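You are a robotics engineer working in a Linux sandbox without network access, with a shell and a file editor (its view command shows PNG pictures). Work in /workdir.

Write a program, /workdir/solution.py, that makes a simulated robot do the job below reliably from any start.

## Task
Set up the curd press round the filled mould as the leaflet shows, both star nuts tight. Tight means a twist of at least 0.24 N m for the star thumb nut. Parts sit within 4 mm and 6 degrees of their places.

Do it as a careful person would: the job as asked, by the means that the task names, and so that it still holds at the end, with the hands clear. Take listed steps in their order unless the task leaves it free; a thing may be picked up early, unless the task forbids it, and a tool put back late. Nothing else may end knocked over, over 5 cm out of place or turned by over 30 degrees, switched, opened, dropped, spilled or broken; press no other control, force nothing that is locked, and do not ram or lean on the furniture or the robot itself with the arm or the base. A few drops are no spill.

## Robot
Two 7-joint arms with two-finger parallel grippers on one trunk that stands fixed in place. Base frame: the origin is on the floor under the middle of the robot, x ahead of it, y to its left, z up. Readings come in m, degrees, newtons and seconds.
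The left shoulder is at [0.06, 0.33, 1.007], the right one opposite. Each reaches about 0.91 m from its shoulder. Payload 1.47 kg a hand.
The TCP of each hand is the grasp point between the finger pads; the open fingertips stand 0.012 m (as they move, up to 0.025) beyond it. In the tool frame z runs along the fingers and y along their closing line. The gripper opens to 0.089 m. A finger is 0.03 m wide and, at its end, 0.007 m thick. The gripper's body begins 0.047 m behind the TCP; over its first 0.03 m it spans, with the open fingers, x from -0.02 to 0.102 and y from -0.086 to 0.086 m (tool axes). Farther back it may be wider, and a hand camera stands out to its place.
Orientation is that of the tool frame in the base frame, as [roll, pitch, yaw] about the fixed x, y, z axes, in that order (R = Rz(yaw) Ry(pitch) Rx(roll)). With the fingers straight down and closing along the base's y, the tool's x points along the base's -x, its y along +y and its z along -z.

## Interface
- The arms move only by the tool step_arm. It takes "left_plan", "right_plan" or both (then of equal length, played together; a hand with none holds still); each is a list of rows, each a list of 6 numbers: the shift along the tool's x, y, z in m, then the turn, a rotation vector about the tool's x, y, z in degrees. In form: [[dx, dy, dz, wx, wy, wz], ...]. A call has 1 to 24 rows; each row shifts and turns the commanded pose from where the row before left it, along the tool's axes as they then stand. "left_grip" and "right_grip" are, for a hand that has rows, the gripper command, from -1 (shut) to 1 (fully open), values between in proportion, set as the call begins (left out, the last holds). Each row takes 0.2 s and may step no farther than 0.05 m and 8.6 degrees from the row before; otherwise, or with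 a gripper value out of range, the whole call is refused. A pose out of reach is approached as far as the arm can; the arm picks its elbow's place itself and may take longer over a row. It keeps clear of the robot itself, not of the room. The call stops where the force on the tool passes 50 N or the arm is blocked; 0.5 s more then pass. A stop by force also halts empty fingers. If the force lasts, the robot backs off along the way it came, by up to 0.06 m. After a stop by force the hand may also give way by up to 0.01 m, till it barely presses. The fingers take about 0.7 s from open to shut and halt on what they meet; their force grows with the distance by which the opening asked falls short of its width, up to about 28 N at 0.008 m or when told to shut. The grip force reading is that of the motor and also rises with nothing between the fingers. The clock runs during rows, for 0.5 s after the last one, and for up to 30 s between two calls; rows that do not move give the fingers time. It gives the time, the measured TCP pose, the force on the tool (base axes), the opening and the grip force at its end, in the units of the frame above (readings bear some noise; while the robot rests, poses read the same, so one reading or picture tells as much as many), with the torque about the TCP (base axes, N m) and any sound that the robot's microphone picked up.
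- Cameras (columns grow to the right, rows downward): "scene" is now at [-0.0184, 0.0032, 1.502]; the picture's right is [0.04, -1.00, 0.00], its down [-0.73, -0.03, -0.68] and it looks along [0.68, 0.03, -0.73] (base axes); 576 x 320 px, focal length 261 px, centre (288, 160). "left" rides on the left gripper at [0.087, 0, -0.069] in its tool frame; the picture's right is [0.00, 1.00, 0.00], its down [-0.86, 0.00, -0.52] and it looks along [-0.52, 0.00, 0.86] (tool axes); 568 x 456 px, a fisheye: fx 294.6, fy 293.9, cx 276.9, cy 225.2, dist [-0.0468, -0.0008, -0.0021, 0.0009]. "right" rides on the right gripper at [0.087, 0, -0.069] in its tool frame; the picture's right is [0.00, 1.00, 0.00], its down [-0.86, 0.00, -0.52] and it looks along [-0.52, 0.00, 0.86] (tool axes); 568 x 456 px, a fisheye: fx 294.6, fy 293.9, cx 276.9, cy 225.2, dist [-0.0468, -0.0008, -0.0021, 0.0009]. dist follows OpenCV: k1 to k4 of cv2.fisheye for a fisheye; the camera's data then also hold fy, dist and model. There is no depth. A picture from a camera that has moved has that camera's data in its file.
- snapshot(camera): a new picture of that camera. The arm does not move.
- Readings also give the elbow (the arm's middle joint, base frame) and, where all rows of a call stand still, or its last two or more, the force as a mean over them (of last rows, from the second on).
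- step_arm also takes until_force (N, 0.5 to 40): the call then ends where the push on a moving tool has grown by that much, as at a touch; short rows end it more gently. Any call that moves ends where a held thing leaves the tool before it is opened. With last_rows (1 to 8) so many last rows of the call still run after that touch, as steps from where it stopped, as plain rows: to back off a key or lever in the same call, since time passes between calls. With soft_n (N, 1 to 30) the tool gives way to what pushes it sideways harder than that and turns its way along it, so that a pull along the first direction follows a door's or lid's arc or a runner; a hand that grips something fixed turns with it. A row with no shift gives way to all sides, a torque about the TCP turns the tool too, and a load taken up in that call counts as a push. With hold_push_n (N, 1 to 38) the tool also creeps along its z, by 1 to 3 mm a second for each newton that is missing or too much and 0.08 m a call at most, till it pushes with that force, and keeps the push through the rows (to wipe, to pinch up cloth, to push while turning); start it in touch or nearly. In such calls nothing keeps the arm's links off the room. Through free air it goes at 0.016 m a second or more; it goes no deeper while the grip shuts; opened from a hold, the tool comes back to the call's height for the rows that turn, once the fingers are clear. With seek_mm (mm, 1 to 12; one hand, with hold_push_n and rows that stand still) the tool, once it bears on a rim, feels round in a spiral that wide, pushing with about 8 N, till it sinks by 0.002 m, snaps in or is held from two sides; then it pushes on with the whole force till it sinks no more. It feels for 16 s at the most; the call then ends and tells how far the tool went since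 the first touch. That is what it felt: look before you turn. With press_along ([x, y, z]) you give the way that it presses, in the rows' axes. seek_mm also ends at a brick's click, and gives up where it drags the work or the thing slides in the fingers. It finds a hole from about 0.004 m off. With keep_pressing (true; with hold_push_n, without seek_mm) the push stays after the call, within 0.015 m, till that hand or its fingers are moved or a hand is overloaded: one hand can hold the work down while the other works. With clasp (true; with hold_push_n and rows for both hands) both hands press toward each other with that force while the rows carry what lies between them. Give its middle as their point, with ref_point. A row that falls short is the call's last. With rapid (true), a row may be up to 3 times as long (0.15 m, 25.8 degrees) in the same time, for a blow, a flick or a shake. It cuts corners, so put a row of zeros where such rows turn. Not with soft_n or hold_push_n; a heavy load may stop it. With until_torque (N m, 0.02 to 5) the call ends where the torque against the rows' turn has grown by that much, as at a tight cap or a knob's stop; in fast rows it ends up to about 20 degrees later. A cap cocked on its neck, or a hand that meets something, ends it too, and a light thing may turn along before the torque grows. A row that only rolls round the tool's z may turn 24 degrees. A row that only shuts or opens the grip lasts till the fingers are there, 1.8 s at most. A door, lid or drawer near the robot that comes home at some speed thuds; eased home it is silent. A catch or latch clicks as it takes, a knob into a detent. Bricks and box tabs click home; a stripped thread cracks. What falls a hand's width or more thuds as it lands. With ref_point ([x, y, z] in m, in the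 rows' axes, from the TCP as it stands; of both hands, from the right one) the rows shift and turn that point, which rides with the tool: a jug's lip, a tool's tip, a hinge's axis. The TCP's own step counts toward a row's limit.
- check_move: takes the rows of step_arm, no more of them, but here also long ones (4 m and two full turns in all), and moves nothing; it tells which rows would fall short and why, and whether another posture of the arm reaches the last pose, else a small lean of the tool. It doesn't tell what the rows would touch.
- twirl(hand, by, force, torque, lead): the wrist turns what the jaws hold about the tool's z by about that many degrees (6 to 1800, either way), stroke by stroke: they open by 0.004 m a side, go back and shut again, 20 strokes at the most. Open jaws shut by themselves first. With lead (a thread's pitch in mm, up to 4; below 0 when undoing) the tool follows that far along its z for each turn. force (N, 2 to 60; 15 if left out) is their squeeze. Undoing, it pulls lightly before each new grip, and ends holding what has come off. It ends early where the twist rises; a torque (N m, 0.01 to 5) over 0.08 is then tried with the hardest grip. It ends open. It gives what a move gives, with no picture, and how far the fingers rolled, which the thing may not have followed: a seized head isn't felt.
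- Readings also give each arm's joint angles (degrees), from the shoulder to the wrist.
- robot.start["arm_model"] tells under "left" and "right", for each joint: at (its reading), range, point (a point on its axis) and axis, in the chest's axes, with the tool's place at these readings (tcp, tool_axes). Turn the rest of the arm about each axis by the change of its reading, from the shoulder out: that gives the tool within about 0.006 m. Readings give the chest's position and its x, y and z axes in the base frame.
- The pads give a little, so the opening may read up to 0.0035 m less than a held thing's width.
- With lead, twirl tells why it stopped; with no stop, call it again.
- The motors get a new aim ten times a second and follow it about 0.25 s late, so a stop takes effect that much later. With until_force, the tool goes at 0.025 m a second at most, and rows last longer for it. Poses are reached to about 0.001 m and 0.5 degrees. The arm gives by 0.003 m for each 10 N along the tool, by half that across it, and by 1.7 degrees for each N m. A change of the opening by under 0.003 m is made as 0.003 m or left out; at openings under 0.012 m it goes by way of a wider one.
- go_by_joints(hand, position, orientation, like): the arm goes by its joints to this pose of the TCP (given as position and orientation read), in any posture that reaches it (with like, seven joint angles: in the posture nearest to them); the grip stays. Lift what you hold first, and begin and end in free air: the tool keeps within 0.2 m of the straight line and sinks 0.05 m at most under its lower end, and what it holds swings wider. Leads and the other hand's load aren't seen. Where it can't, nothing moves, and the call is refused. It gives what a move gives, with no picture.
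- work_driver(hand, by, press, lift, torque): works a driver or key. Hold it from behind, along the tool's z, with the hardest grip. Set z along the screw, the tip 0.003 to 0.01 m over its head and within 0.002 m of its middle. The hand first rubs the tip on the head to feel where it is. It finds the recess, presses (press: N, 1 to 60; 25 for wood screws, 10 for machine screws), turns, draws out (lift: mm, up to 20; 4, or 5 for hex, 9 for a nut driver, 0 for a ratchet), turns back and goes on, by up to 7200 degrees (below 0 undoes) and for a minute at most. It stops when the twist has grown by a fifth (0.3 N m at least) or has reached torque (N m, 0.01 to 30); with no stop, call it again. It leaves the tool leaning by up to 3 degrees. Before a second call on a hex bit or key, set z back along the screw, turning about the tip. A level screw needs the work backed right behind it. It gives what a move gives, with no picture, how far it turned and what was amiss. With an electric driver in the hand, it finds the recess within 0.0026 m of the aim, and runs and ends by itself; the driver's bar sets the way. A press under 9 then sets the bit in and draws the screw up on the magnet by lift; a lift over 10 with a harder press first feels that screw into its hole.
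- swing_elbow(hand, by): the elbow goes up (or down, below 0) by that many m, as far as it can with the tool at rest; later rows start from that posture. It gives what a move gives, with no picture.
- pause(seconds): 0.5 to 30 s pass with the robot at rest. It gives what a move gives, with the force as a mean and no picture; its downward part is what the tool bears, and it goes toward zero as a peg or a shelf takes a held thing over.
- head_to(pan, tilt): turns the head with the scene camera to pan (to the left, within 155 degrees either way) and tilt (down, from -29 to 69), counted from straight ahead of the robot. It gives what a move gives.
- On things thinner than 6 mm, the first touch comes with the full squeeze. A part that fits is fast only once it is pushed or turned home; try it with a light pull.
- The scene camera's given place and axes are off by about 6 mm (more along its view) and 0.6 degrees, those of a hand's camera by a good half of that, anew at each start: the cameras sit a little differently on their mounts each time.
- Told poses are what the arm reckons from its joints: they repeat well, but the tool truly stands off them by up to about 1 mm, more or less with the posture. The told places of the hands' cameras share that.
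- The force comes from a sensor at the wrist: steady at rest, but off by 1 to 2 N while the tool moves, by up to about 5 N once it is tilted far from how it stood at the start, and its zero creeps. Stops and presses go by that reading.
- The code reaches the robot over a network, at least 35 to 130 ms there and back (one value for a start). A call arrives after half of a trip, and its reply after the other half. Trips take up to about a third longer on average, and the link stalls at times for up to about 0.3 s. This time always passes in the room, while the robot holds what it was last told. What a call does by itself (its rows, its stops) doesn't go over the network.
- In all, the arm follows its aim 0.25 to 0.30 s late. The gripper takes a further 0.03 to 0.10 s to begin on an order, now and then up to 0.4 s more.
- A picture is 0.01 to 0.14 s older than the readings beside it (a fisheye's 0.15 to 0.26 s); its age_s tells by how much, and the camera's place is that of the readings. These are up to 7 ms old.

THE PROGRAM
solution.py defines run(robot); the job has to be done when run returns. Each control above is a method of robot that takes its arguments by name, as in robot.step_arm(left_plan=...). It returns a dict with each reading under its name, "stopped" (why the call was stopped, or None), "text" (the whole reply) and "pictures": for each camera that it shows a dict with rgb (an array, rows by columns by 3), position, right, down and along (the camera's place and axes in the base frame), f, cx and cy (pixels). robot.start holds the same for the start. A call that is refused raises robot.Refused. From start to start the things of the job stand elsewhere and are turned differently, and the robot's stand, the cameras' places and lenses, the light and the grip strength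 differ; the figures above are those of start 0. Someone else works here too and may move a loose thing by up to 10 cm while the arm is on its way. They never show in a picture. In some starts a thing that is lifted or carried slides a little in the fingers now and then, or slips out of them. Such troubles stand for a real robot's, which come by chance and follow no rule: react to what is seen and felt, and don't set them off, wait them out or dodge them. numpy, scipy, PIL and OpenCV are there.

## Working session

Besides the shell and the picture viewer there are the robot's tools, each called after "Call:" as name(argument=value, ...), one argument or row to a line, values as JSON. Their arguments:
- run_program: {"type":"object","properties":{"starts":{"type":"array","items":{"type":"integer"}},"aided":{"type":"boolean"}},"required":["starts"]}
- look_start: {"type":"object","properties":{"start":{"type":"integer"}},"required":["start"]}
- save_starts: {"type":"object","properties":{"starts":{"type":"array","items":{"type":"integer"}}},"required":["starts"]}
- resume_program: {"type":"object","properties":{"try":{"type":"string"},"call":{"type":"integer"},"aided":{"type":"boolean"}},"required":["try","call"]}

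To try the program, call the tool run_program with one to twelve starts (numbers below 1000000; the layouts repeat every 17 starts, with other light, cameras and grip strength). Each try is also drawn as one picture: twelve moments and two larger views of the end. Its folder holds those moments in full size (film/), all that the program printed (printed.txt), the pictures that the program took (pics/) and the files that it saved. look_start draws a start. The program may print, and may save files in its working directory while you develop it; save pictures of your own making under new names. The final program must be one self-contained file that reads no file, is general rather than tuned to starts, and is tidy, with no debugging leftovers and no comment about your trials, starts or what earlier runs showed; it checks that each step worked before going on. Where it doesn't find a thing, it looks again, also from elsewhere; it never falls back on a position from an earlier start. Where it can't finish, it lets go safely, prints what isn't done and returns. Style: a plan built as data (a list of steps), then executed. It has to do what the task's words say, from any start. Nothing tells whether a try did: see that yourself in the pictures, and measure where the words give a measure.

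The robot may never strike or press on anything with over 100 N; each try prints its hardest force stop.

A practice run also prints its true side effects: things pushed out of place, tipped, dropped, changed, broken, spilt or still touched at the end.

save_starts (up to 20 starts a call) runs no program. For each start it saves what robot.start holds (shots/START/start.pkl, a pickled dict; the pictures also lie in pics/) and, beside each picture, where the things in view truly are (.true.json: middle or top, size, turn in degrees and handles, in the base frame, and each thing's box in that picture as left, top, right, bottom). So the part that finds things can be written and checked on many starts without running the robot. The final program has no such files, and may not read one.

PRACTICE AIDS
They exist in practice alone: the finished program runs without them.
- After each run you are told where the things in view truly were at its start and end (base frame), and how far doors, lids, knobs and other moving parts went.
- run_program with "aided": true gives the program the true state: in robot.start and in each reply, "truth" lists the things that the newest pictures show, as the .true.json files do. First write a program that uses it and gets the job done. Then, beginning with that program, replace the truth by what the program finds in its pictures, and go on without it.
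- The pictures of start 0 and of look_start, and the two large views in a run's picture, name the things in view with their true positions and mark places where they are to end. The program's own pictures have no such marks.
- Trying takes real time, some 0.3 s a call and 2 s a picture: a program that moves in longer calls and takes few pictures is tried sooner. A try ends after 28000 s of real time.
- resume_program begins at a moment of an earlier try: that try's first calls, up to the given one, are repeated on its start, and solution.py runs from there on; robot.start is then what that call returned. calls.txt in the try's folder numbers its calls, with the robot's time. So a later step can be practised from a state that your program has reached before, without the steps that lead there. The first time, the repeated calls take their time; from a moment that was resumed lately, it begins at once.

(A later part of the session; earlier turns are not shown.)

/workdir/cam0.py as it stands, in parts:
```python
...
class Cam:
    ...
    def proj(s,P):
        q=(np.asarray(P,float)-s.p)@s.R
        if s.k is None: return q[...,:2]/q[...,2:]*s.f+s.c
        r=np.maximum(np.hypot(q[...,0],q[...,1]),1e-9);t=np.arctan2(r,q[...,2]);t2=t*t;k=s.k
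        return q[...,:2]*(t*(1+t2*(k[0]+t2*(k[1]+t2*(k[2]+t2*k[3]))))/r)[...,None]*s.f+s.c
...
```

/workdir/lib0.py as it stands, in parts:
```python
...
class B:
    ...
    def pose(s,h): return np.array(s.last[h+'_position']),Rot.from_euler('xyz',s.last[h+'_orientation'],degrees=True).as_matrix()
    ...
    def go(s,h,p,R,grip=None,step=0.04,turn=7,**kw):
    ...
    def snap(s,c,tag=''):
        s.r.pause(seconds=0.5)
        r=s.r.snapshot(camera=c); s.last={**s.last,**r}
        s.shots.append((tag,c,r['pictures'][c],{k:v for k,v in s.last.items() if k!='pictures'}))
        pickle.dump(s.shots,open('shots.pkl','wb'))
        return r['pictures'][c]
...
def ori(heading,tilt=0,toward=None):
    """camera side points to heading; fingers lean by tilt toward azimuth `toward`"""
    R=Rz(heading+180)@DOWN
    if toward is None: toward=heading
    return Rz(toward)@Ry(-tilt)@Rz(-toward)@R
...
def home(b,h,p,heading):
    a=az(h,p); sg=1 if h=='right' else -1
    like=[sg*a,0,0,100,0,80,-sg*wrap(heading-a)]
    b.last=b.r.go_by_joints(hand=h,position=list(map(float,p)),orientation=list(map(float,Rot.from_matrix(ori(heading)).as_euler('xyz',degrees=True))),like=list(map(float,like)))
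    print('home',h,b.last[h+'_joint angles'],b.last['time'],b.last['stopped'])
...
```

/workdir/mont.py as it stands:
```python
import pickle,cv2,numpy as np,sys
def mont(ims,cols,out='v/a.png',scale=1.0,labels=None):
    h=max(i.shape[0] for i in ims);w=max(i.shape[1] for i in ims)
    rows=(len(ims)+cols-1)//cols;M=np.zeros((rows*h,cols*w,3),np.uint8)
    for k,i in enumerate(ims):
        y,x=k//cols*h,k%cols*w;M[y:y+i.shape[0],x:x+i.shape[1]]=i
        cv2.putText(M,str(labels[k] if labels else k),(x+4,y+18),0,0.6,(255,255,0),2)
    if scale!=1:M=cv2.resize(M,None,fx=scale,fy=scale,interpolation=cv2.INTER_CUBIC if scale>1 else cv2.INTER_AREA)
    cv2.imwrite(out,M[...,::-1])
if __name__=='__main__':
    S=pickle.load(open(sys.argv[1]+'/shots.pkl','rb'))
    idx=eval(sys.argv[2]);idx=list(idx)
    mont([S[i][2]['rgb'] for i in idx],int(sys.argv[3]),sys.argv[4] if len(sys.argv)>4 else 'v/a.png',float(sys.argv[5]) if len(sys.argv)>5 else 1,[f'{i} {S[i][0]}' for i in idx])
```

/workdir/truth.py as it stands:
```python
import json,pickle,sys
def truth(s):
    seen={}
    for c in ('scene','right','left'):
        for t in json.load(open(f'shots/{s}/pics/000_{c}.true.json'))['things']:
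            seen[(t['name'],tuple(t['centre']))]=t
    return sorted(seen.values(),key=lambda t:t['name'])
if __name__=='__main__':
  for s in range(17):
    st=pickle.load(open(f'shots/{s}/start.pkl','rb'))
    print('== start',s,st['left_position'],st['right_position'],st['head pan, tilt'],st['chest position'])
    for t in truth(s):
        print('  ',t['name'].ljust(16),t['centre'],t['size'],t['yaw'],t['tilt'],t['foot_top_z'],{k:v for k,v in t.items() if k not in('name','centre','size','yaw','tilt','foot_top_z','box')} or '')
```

Call:
run_program(
  starts=[15,7,12,9],
  aided=true,
)

```text
start 15: the program ran to its end; ended at 238 s after 154 calls; force stops 0; side effects: none; picture: runs/006_start15/film.png
truly, at the start (base frame, m): press base middle [0.685, -0.006, 0.854], turned 94.0 degrees; whey tray middle [0.605, 0.225, 0.769], turned -90.0 degrees; draining stand middle [0.668, 0.382, 0.771], turned 97.0 degrees; cheese mould middle [0.716, 0.212, 0.793], turned -68.0 degrees; follower disc middle [0.72, -0.305, 0.778], turned -90.0 degrees; pressure block middle [0.753, -0.394, 0.782], turned 23.0 degrees; cross bar middle [0.665, -0.228, 0.782], turned 0.0 degrees; brass collar middle [0.544, -0.409, 0.768], turned 59.0 degrees; brass collar middle [0.615, -0.186, 0.768], turned 150.0 degrees; star thumb nut middle [0.625, -0.335, 0.77], turned -180.0 degrees; star thumb nut middle [0.642, -0.4, 0.77], turned -13.0 degrees; dairy board middle [0.7, -0.02, 0.761], turned -90.0 degrees
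truly, at the end (base frame, m): press base middle [0.685, -0.006, 0.854], turned 94.0 degrees; whey tray middle [0.605, 0.225, 0.769], turned -90.0 degrees; draining stand middle [0.668, 0.388, 0.77], turned 98.0 degrees; cheese mould middle [0.716, 0.212, 0.793], turned -68.0 degrees; follower disc middle [0.719, -0.305, 0.778], turned -95.0 degrees; pressure block middle [0.752, -0.394, 0.782], turned 24.0 degrees; cross bar middle [0.666, -0.228, 0.782], turned 0.0 degrees; brass collar middle [0.544, -0.409, 0.768], turned 59.0 degrees; brass collar middle [0.63, -0.186, 0.768], turned 149.0 degrees; star thumb nut middle [0.625, -0.336, 0.77], turned -180.0 degrees; star thumb nut middle [0.642, -0.4, 0.77], turned -13.0 degrees; dairy board middle [0.7, -0.02, 0.761], turned -90.0 degrees; curd press leaflet middle [0.982, 0.03, 0.883], turned -89.0 degrees
] t 199.3 []
go right [ 0.635 -0.228  0.9  ] err mm [0.1 0.1 0. ] deg [ 0.1 -0.  -0.1] F [-0.2, 0.2, -0.1] J [1.0, 25.6, 10.9, 94.5, -5.3, 60.4, 13.6] t 202.5 []
go right [ 0.665 -0.228  0.838] err mm [0.8 0.1 0.4] deg [ 0.1 -0.   0. ] F [0.2, 0.3, 0.2] J [1.9, 35.7, 9.7, 89.2, -6.8, 55.7, 13.6] t 203.6 []
go right [ 0.665 -0.228  0.798] err mm [-0.3  0.4  0.4] deg [ 0.1 -0.   0. ] F [0.3, 0.1, 0.1] J [2.2, 39.0, 9.2, 90.9, -7.4, 50.7, 14.1] t 206.4 []
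grip -1 0.0319 24.5 [0.6644, -0.2276, 0.7982] [-0.3, 0.1, 0.0] 207.6
go right [ 0.665 -0.228  0.848] err mm [ 0.4 -0.2  0.4] deg [ 0.1 -0.   0. ] F [0.0, 0.3, -1.1] J [1.9, 34.9, 9.6, 88.9, -6.5, 56.8, 13.4] t 210.4 []
go right [ 0.5  -0.35  0.95] err mm [-1.1 -0.3 -0.3] deg [-0.1 -0.2 -0.1] F [-0.1, 0.0, -0.7] J [-9.1, -4.7, 6.4, 125.2, 0.5, 59.4, -3.0] t 212.4 []
go right [ 0.45 -0.3   1.1 ] err mm [ 0.3  1.  -0.6] deg [-0.2  0.2  0. ] F [0.1, -0.1, -1.1] J [-6.1, -16.7, 9.0, 112.0, 2.4, 84.6, 2.3] t 214.0 []
go right [ 0.45 -0.1   1.1 ] err mm [-0.2  0.   0.7] deg [ 0.2 -0.3  0. ] F [-0.2, -0.4, -1.0] J [3.6, -5.6, 25.3, 100.7, 2.4, 84.1, 28.6] t 215.6 []
go left [ 0.45   -0.004   1.1137] err mm [ 0.4  1.2 -0.2] deg [-0.2  0.1  0.3] F [-1.9, -0.1, 0.7] J [2.4, -12.2, 17.5, 123.0, 69.0, 64.0, 79.7] t 218.7 []
go left [4.5000e-01 5.0000e-04 1.0498e+00] err mm [ 0.4 -0.3  1. ] deg [ 0.1 -0.1 -0.1] F [-1.9, 0.8, 1.2] J [2.1, 3.3, 11.0, 136.0, 102.7, 84.8, 39.5] t 222.5 []
go left [0.45 0.3  1.1 ] err mm [ 0.4  0.3 -0.2] deg [ 0.   0.1 -0.3] F [-1.3, -0.6, 0.6] J [-14.9, -12.6, -3.2, 115.0, 36.9, 91.9, 68.3] t 226.1 []
go right [ 0.5  -0.35  1.05] err mm [0.7 0.1 1.9] deg [-0.2  0.2  0.1] F [0.1, -0.2, -0.9] J [-8.8, -7.4, 5.9, 111.0, 0.6, 76.6, -3.2] t 229.1 []
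go right [ 0.665 -0.228  0.848] err mm [ 0.1 -1.1 -0. ] deg [-0.1  0.   0. ] F [-0.2, 0.2, -1.0] J [-0.2, 35.1, 12.4, 88.8, -8.5, 57.0, 14.6] t 232.1 []
go right [ 0.665 -0.228  0.818] err mm [ 0.   0.3 -0.5] deg [-0.1 -0.   0.1] F [0.0, -0.1, -1.0] J [0.2, 37.6, 11.9, 90.1, -9.1, 53.3, 15.0] t 233.1 []
touch [0.6655, -0.2279, 0.798] [-0.1, 0.1, -0.3] 0.0319 stopped in row 9 (right hand): the force on the tool changed by as much as was asked; the commanded pose now lies on the row's line, as far along as the tool got 235.4
grip 0.12359550561797761 0.0504 0.1 [0.6656, -0.2278, 0.7979] [0.1, 0.0, 0.0] 236.4
go right [ 0.665 -0.228  0.86 ] err mm [-0.6  0.9 -1.1] deg [0.4 0.  0.1] F [-0.1, 0.1, 0.0] J [-0.2, 34.2, 12.4, 88.5, -7.7, 58.1, 14.1] t 238.3 []

start 7: the program ran to its end; ended at 41 s after 26 calls; force stops 0; side effects: none; picture: runs/006_start7/film.png
truly, at the start (base frame, m): press base middle [0.693, -0.037, 0.854], turned -122.0 degrees; whey tray middle [0.605, 0.225, 0.769], turned -90.0 degrees; draining stand middle [0.803, 0.381, 0.771], turned 128.0 degrees; cheese mould middle [0.75, 0.198, 0.793], turned -90.0 degrees; follower disc middle [0.751, -0.312, 0.778], turned -16.0 degrees; pressure block middle [0.741, -0.407, 0.782], turned -170.0 degrees; cross bar middle [0.665, -0.228, 0.782], turned 0.0 degrees; brass collar middle [0.553, -0.318, 0.768], turned 17.0 degrees; brass collar middle [0.576, -0.426, 0.761], turned -6.0 degrees; star thumb nut middle [0.693, -0.424, 0.765], turned -20.0 degrees; star thumb nut middle [0.632, -0.34, 0.77], turned 28.0 degrees
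truly, at the end (base frame, m): press base middle [0.693, -0.037, 0.854], turned -122.0 degrees; whey tray middle [0.605, 0.225, 0.769], turned -90.0 degrees; draining stand middle [0.803, 0.381, 0.771], turned 128.0 degrees; cheese mould middle [0.75, 0.198, 0.793], turned -90.0 degrees; follower disc middle [0.751, -0.312, 0.778], turned -16.0 degrees; pressure block middle [0.741, -0.407, 0.782], turned -170.0 degrees; cross bar middle [0.665, -0.228, 0.782], turned 0.0 degrees; brass collar middle [0.553, -0.318, 0.768], turned 17.0 degrees; brass collar middle [0.576, -0.426, 0.761], turned -6.0 degrees; star thumb nut middle [0.693, -0.424, 0.765], turned -20.0 degrees; star thumb nut middle [0.632, -0.34, 0.77], turned 28.0 degrees
home left [-0.1, -16.9, -2.5, 112.5, -0.5, 84.3, -2.4] 3.5 None
home right [-3.2, -16.9, 0.1, 112.4, 0.2, 84.3, -3.3] 7.4 None
go right [ 0.55 -0.45  0.92] err mm [-0.5  0.1  0.7] deg [-0.3  0.2  0.1] F [-0.1, 0.3, 0.0] J [-8.0, 9.3, -5.9, 113.5, 0.8, 57.4, -14.3] t 10.0 []
go right [ 0.5768 -0.426   0.8376] err mm [ 0.1 -0.3 -0.4] deg [-0.2  0.1 -0.4] F [-0.4, 0.4, -0.3] J [-6.3, 19.9, -4.4, 113.9, 1.8, 46.3, -11.4] t 11.3 []
go right [ 0.55 -0.45  0.92] err mm [-0.3 -1.3 -0.2] deg [ 0.2 -0.3  0.2] F [-0.3, 0.0, 0.0] J [-20.4, 9.1, 6.7, 114.0, -0.9, 56.6, -123.6] t 17.0 []
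go right [ 0.5757 -0.4252  0.8376] err mm [ 0.7  0.3 -0.4] deg [ 0.2  0.1 -0. ] F [-0.2, 0.0, 0.3] J [-17.4, 19.9, 7.4, 113.9, -3.2, 46.5, -118.2] t 18.2 []
go right [ 0.55 -0.45  0.92] err mm [  7.1   5.9 -24.6] deg [ -0.1   0.1 -40.5] F [-0.2, 0.0, 0.3] J [-72.2, 96.6, 114.5, 107.5, -89.1, 115.4, -175.5] t 23.3 []
go right [ 0.5757 -0.4268  0.8376] err mm [-18.5 -16.4  57.4] deg [ -0.2   0.1 -40.4] F [-0.2, 0.2, 0.2] J [-72.2, 96.5, 114.4, 107.5, -89.1, 115.4, -175.5] t 24.1 []
go right [ 0.55 -0.45  0.92] err mm [  7.1   6.8 -25. ] deg [-3.000e-01 -1.000e-01 -1.504e+02] F [-0.2, 0.2, 0.1] J [-72.2, 96.5, 114.4, 107.5, -89.1, 115.4, -175.5] t 26.1 []
go right [ 0.6938 -0.424   0.8416] err mm [-136.6  -19.1   53.4] deg [-3.000e-01 -1.000e-01 -1.504e+02] F [-0.4, 0.1, 0.2] J [-72.2, 96.5, 114.4, 107.5, -89.0, 115.4, -175.5] t 26.9 []
go right [ 0.55 -0.45  0.92] err mm [-0.7  0.1  0.9] deg [ 0.1  0.  -0.4] F [-0.3, 0.3, -0.3] J [-73.5, 93.2, 115.9, 106.9, -85.3, 115.7, -75.8] t 31.6 []
go right [ 0.6927 -0.4232  0.8416] err mm [-0.1 -0.1 -0.3] deg [ 0.2 -0.2  0.2] F [-0.3, 0.5, 0.0] J [-49.8, 93.0, 106.8, 75.5, -97.2, 105.2, -86.0] t 34.0 []
go right [ 0.55 -0.45  0.92] err mm [ 44.3   8.8 -23.6] deg [ -0.1   0.2 -43.2] F [-0.4, 0.3, -0.1] J [-67.0, 92.1, 111.6, 98.8, -88.7, 111.9, -175.2] t 39.5 []
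go right [ 0.6927 -0.4248  0.8416] err mm [-98.4 -16.4  54.8] deg [ -0.1   0.2 -43.2] F [-0.4, 0.1, -0.1] J [-67.1, 92.1, 111.6, 98.8, -88.7, 111.9, -175.2] t 40.3 []

start 12: the program ran to its end; ended at 26 s after 14 calls; force stops 0; side effects: none; picture: runs/006_start12/film.png
truly, at the start (base frame, m): press base middle [0.617, -0.061, 0.854], turned -97.0 degrees; whey tray middle [0.605, 0.225, 0.769], turned -90.0 degrees; draining stand middle [0.73, 0.384, 0.77], turned 176.0 degrees; cheese mould middle [0.717, 0.144, 0.793], turned 27.0 degrees; follower disc middle [0.72, -0.305, 0.778], turned -90.0 degrees; pressure block middle [0.734, -0.395, 0.782], turned 118.0 degrees; cross bar middle [0.665, -0.228, 0.782], turned 0.0 degrees; brass collar middle [0.563, -0.428, 0.759], turned 179.0 degrees; brass collar middle [0.564, -0.371, 0.768], turned -91.0 degrees; star thumb nut middle [0.63, -0.3, 0.77], turned -90.0 degrees; star thumb nut middle [0.591, -0.358, 0.77], turned -177.0 degrees
truly, at the end (base frame, m): press base middle [0.617, -0.061, 0.854], turned -97.0 degrees; whey tray middle [0.605, 0.225, 0.769], turned -90.0 degrees; draining stand middle [0.73, 0.384, 0.77], turned 176.0 degrees; cheese mould middle [0.717, 0.144, 0.793], turned 27.0 degrees; follower disc middle [0.72, -0.305, 0.778], turned -90.0 degrees; pressure block middle [0.734, -0.395, 0.782], turned 118.0 degrees; cross bar middle [0.665, -0.228, 0.782], turned 0.0 degrees; brass collar middle [0.563, -0.428, 0.759], turned 179.0 degrees; brass collar middle [0.564, -0.371, 0.768], turned -91.0 degrees; star thumb nut middle [0.63, -0.3, 0.77], turned -90.0 degrees; star thumb nut middle [0.591, -0.358, 0.77], turned -177.0 degrees
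home left [-0.2, -16.5, -2.4, 112.0, -0.5, 84.7, -2.3] 3.7 None
home right [-3.5, -16.6, 0.5, 112.2, -0.1, 84.6, -2.9] 7.5 None
go right [ 0.55 -0.45  0.92] err mm [1.  0.8 1.2] deg [ 0.3 -0.   0. ] F [0.0, -0.1, 0.5] J [-8.3, 9.4, -5.8, 113.3, 1.4, 57.4, -14.7] t 9.4 []
go right [ 0.5638 -0.428   0.8356] err mm [ 0.3 -0.4 -1. ] deg [-0.2 -0.1 -0. ] F [-0.1, -0.3, 0.2] J [-6.6, 18.1, -4.6, 117.1, 1.8, 44.7, -12.2] t 10.6 []
go right [ 0.55 -0.45  0.92] err mm [-0.3  0.4 -0.3] deg [-0.  -0.2  0.1] F [-0.2, -0.3, 0.2] J [-19.5, 9.0, 6.0, 114.1, -1.1, 56.7, -123.0] t 15.7 []
go right [ 0.5627 -0.4272  0.8356] err mm [-0.6  0.3 -0.9] deg [ 0.1 -0.1  0.2] F [-0.4, 0.1, 0.1] J [-17.3, 17.8, 6.6, 117.5, -2.8, 44.8, -119.1] t 17.0 []
go right [ 0.55 -0.45  0.92] err mm [  3.5   7.2 -24.5] deg [ -0.    0.3 -40.7] F [-0.4, -0.4, 0.0] J [-75.2, 90.4, 110.0, 108.2, -83.7, 109.2, -175.3] t 22.7 []
go right [ 0.5627 -0.4288  0.8356] err mm [ -9.4 -15.   60.1] deg [  0.1   0.2 -40.7] F [-0.1, 0.0, 0.2] J [-73.5, 95.1, 113.3, 108.2, -87.3, 113.8, -175.1] t 24.3 []

start 9: the program ran to its end; ended at 24 s after 14 calls; force stops 0; side effects: none; picture: runs/006_start9/film.png
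truly, at the start (base frame, m): press base middle [0.67, -0.081, 0.854], turned -14.0 degrees; whey tray middle [0.575, 0.183, 0.769], turned -1.0 degrees; draining stand middle [0.728, 0.21, 0.772], turned 5.0 degrees; cheese mould middle [0.75, 0.098, 0.793], turned -90.0 degrees; follower disc middle [0.72, -0.405, 0.778], turned -90.0 degrees; pressure block middle [0.67, -0.554, 0.771], turned 172.0 degrees; cross bar middle [0.665, -0.328, 0.782], turned 0.0 degrees; brass collar middle [0.61, -0.247, 0.768], turned -105.0 degrees; brass collar middle [0.55, -0.392, 0.768], turned 2.0 degrees; star thumb nut middle [0.597, -0.456, 0.77], turned 117.0 degrees; star thumb nut middle [0.744, -0.481, 0.77], turned -152.0 degrees
truly, at the end (base frame, m): press base middle [0.67, -0.081, 0.854], turned -14.0 degrees; whey tray middle [0.575, 0.183, 0.769], turned -1.0 degrees; draining stand middle [0.728, 0.21, 0.772], turned 5.0 degrees; cheese mould middle [0.75, 0.098, 0.793], turned -90.0 degrees; follower disc middle [0.72, -0.405, 0.778], turned -90.0 degrees; pressure block middle [0.67, -0.554, 0.771], turned 172.0 degrees; cross bar middle [0.665, -0.328, 0.782], turned 0.0 degrees; brass collar middle [0.61, -0.247, 0.768], turned -105.0 degrees; brass collar middle [0.55, -0.392, 0.768], turned 2.0 degrees; star thumb nut middle [0.597, -0.456, 0.77], turned 117.0 degrees; star thumb nut middle [0.744, -0.481, 0.77], turned -152.0 degrees; dairy board middle [0.7, -0.12, 0.761], turned -90.0 degrees
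home left [-0.1, -16.8, -2.5, 112.3, -0.5, 84.4, -2.5] 3.4 None
home right [-2.8, -16.8, -0.1, 112.3, 0.0, 84.3, -2.9] 6.5 None
go right [ 0.55 -0.45  0.92] err mm [-1.3 -0.8 -1.1] deg [ 0.1  0.2 -0.1] F [0.0, 0.2, -0.1] J [-7.8, 9.3, -6.5, 113.8, 1.3, 57.1, -14.8] t 8.5 []
go right [ 0.6708 -0.554   0.8476] err mm [ 0.4  0.  -0.2] deg [ 0.1  0.2 -0. ] F [0.5, 0.3, 0.0] J [-15.4, 42.8, -6.9, 75.4, 5.3, 62.3, -22.9] t 10.2 []
go right [ 0.55 -0.45  0.92] err mm [-0.9  0.3 -0.7] deg [-0.6 -0.1  0.3] F [0.1, 0.0, 0.1] J [-24.2, 9.1, 11.2, 114.2, -2.7, 56.7, -122.0] t 15.2 []
go right [ 0.6697 -0.5532  0.8476] err mm [ 0.8 -0.3  1.7] deg [-0.1 -0.3 -0.1] F [-0.3, 0.2, 0.7] J [-25.5, 42.2, 7.8, 76.2, -6.0, 61.7, -126.7] t 16.8 []
go right [ 0.55 -0.45  0.92] err mm [ 41.7 -35.5 -25.1] deg [  0.5   0.1 -48.3] F [0.0, 0.5, 0.4] J [-70.6, 92.7, 111.9, 97.1, -89.6, 111.7, -175.6] t 21.6 []
go right [ 0.6697 -0.5548  0.8476] err mm [-77.9  69.8  47. ] deg [  0.4   0.2 -48.2] F [-0.1, 0.4, 0.2] J [-70.5, 92.6, 111.8, 97.1, -89.5, 111.7, -175.6] t 22.4 []
```

```bash
cd /workdir; cat > t.py <<'E'
from cam0 import *
from mont import mont
S=pickle.load(open('runs/006_start15/shots.pkl','rb'))
ims=[];lab=[]
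for i,s in enumerate(S):
    if 'side' in s[0]:
        ims.append(s[2]['rgb'][::-1,::-1][130:330,140:440]);lab.append(f'{i} {s[0]}')
ims=[cv2.resize(i,None,fx=1.4,fy=1.4,interpolation=cv2.INTER_CUBIC) for i in ims]
mont(ims,4,labels=lab)
ims=[];lab=[]
for r,idx in (('7',(0,1,4)),('12',(0,1)),('9',(0,1))):
    S=pickle.load(open(f'runs/006_start{r}/shots.pkl','rb'))
    for i in idx: ims.append(cv2.resize(S[i][2]['rgb'][145:305,177:377],None,fx=2,fy=2,interpolation=cv2.INTER_CUBIC));lab.append(f'{r}:{i} {S[i][0]}')
mont(ims,4,'v/b.png',labels=lab)
E
python3 t.py; grep -E "^(touch|grip|weight|STOP)" runs/006_start15/printed.txt | cut -c1-80
```

```text
grip -1 0.0077 24.9 [0.667, 0.3353, 0.8026] [0.0, 0.4, 0.0] 15.9
touch [0.6689, 0.3352, 0.7971] [-0.3, 0.3, 1.0] 0.0077 None 43.0
grip -0.4382022471910112 0.0249 0.1 [0.669, 0.335, 0.7962] [0.3, 0.1, 0.4] 44.8
grip 1 0.0889 0.1 [0.4511, 0.3481, 1.1006] [-0.2, 0.1, -0.1] 49.5
grip -1 0.022 25.3 [0.7206, -0.3041, 0.7993] [0.3, -0.2, 0.1] 59.4
touch [0.7198, -0.3051, 0.8] [0.4, -0.1, 0.3] 0.022 stopped in row 9 (right hand
grip -0.10112359550561789 0.0396 0.0 [0.7197, -0.3051, 0.7999] [0.1, 0.2, 0.2] 8
grip -1 0.0416 25.0 [0.7527, -0.3948, 0.8014] [-0.2, 0.2, 0.1] 94.8
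touch [0.7528, -0.3938, 0.801] [0.2, 0.1, -0.1] 0.0416 stopped in row 8 (right h
grip 0.348314606741573 0.0596 0.0 [0.7521, -0.393, 0.7994] [0.1, 0.2, -0.1] 124.
grip -1 0.0356 25.2 [0.6247, -0.3344, 0.7962] [0.2, 0.2, -0.2] 134.1
touch [0.6253, -0.3351, 0.7963] [0.0, 0.0, 0.4] 0.0356 stopped in row 9 (right h
grip 0.12359550561797761 0.0499 0.1 [0.6253, -0.3351, 0.7962] [0.1, 0.1, 0.0] 16
grip -1 0.0196 25.0 [0.6148, -0.1854, 0.7929] [0.1, 0.0, 0.1] 171.2
STOP stopped in row 5 (right hand): the held thing left the tool; the commanded 
touch [0.6146, -0.1853, 0.7995] [0.3, 0.2, 0.5] 0.0 stopped in row 6 (right hand
grip -0.21348314606741559 0.0348 0.1 [0.6147, -0.1853, 0.7998] [-0.5, -0.1, 2.4]
grip -1 0.0319 24.5 [0.6644, -0.2276, 0.7982] [-0.3, 0.1, 0.0] 207.6
touch [0.6655, -0.2279, 0.798] [-0.1, 0.1, -0.3] 0.0319 stopped in row 9 (right 
grip 0.12359550561797761 0.0504 0.1 [0.6656, -0.2278, 0.7979] [0.1, 0.0, 0.0] 23
```

View /workdir/v/a.png

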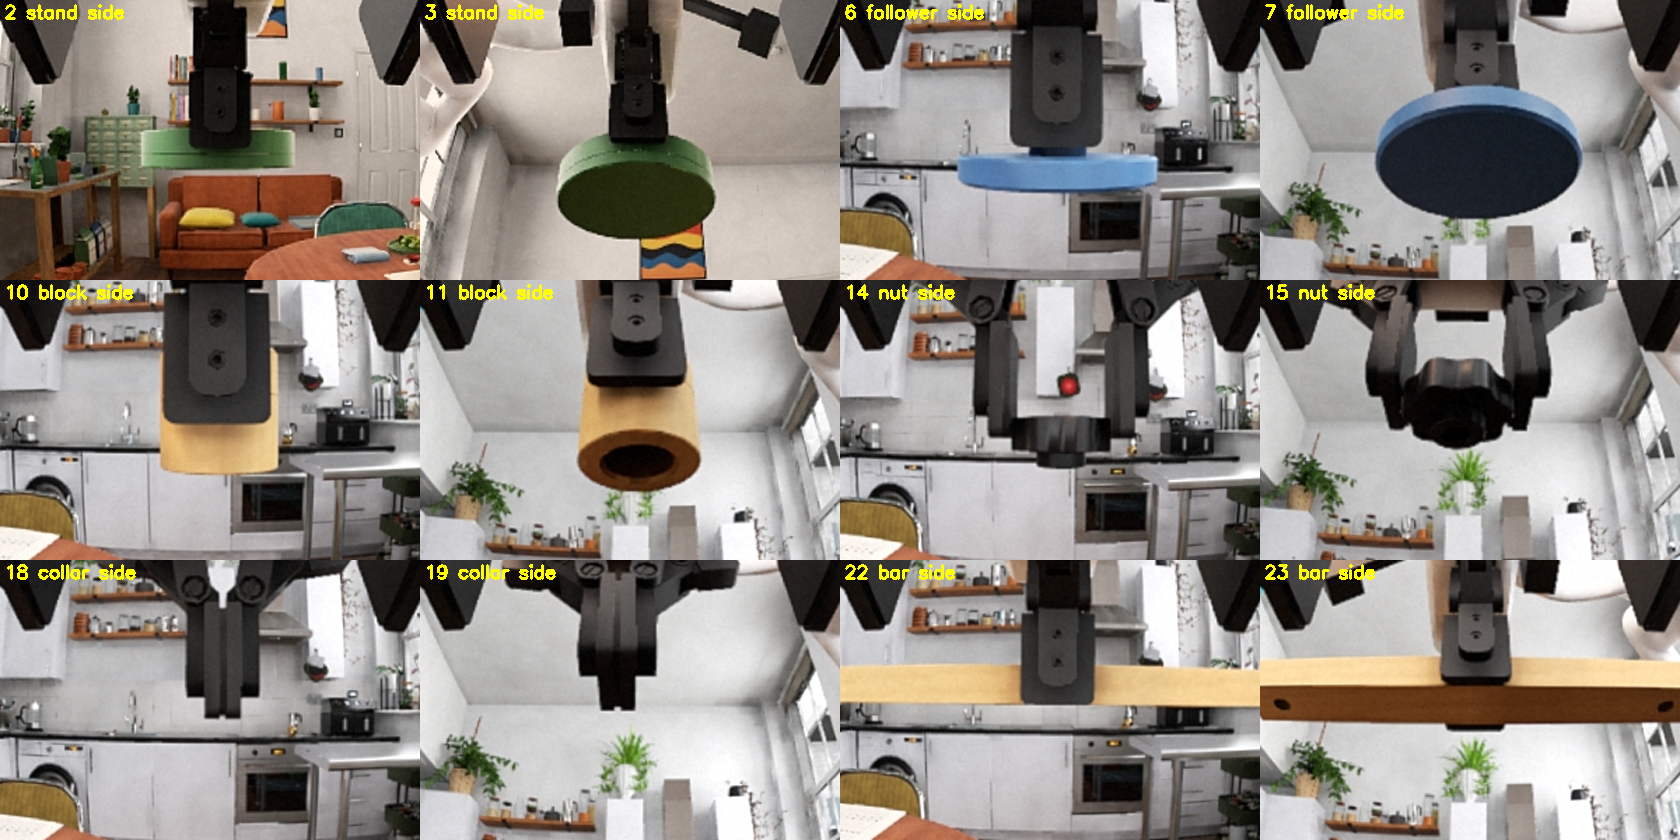

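View /workdir/v/b.png

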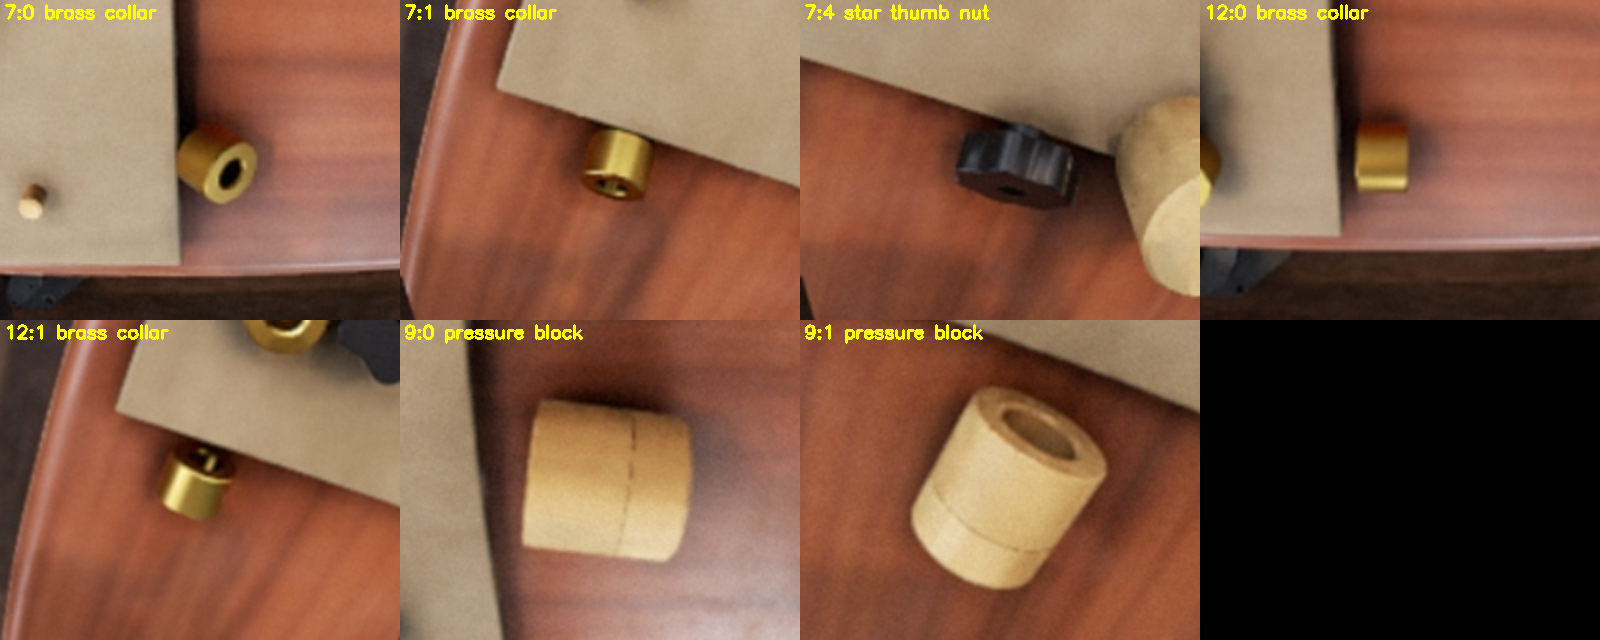

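```bash
cd /workdir
cat > t.py <<'E'
from cam0 import *
from mont import mont
S=pickle.load(open('runs/004_start0/shots.pkl','rb'))
x=np.r_[np.array([1.4,1.7,5.5])*1e-3,np.radians([-.26,.18,-.1])]
def tip(w): return .0254-.0567+np.sqrt(.0567**2-((w-.0165)/2)**2)
ims=[]
for ids,w in(([9,10,11,12,13,14],.089),([20,22,23],.0307)):
    im=np.max([S[i][2]['rgb'] for i in ids],0) if w>.05 else S[22][2]['rgb']
    im=(255*(im/255)**.6).astype(np.uint8)
    pic=dict(S[9][2],position=[.0871,0,-.0693],right=[0,1,0],down=[-.8555,0,-.5178],along=[-.5178,0,.8555]);c=Cam(pic,x)
    k=4;big=cv2.resize(im,None,fx=k,fy=k,interpolation=cv2.INTER_CUBIC);d=tip(w)
    for sg in(-1,1):
        for y in (w/2,w/2+.007):
            for a,b in [((.015,d),(-.015,d)),((.015,d),(.015,d-.04)),((-.015,d),(-.015,d-.04))]:
                P=np.linspace([a[0],sg*y,a[1]],[b[0],sg*y,b[1]],16)
                for u in c.proj(P): cv2.circle(big,tuple(((u+.5)*k-.5).round().astype(int)),1,(255,0,0) if y==w/2 else(0,255,0),-1)
    if w>.05: ims+= [big[260*k:420*k,60*k:200*k],big[260*k:420*k,350*k:490*k]]
    else: ims+=[big[250*k:410*k,195*k:355*k]]
mont(ims,3)
E
python3 t.py
```

```text
(no output)
```

View /workdir/v/a.png

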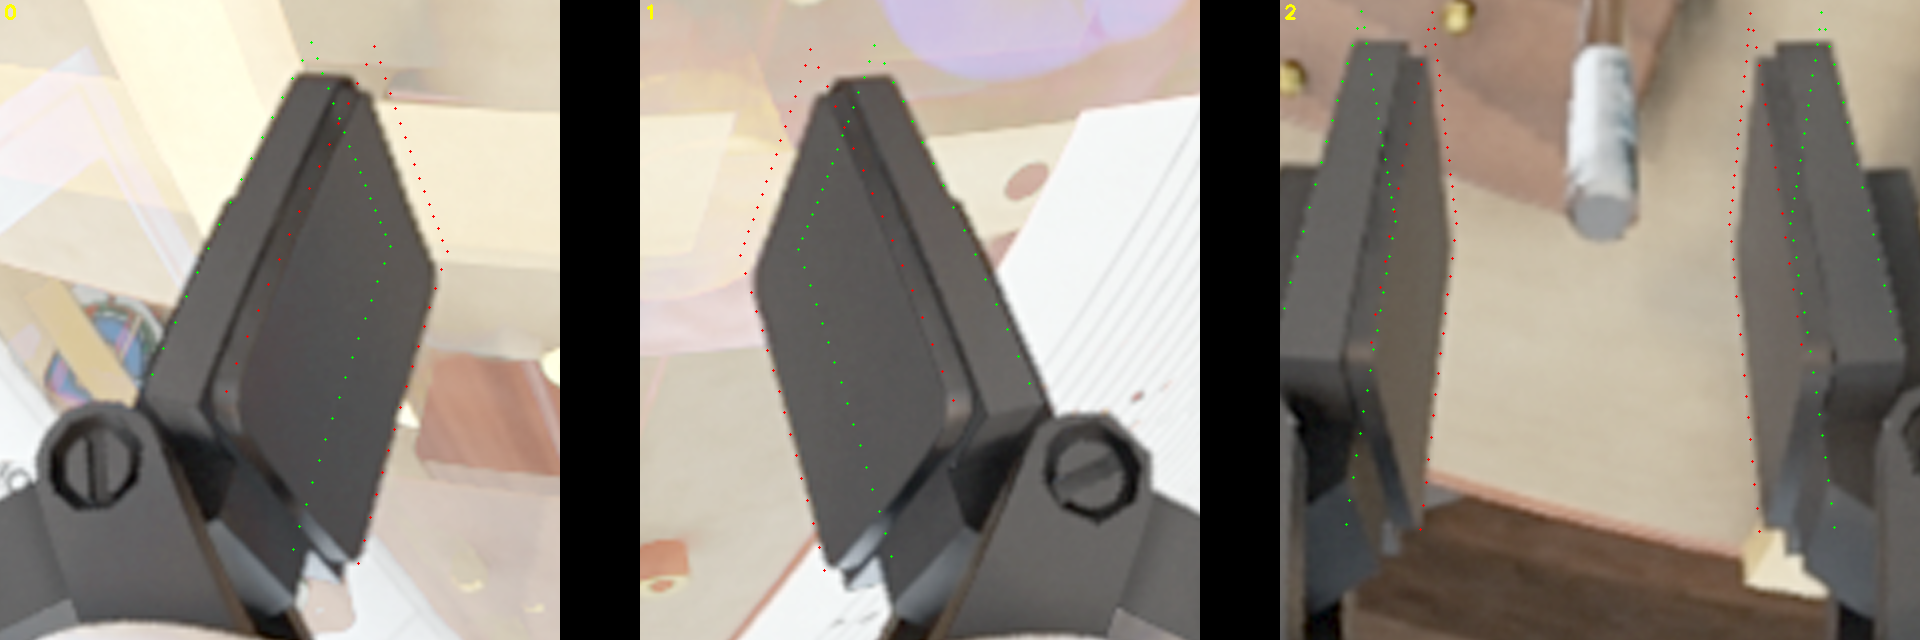

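```bash
cd /workdir; cat lib0.py > solution.py; cat >> solution.py <<'E'
import io,contextlib
def run(robot):
    b=B(robot)
    with contextlib.redirect_stdout(io.StringIO()):
        for h,y in(('right',-0.45),('left',0.45)):
            p,R=b.pose(h); b.go(h,[min(p[0],0.4),p[1],1.1],R); home(b,h,[0.42,y,1.08],0)
        for h,ys in(('right',(-0.42,-0.14)),('left',(0.36,0.1))):
            for y in ys: b.go(h,[0.58,y,1.06],ori(0,20)); b.snap(h,'over')
            b.go(h,[0.66,ys[1],1.02],ori(0,15)); b.snap(h,'cal')
            if h=='right': b.go(h,[0.42,-0.45,1.08],ori(0))
    if abs(robot.start['left_position'][0]-0.3847)<1e-3:
        b.go('left',[0.62,0.2,0.95],ori(0))
        for d in [[0,0,0]]*2+[[.0003,0,0]]*5+[[-.0003,0,0]]*5+[[0,.0003,0]]*5+[[0,-.0003,0]]*5+[[0,0,.002]]*4+[[0,0,0]]*2:
            r=robot.step_arm(left_plan=[d+[0,0,0]]); print(d,r['left_position'],r['left_orientation'],r['left_force'],r['time'])
E
```

```text
(no output)
```

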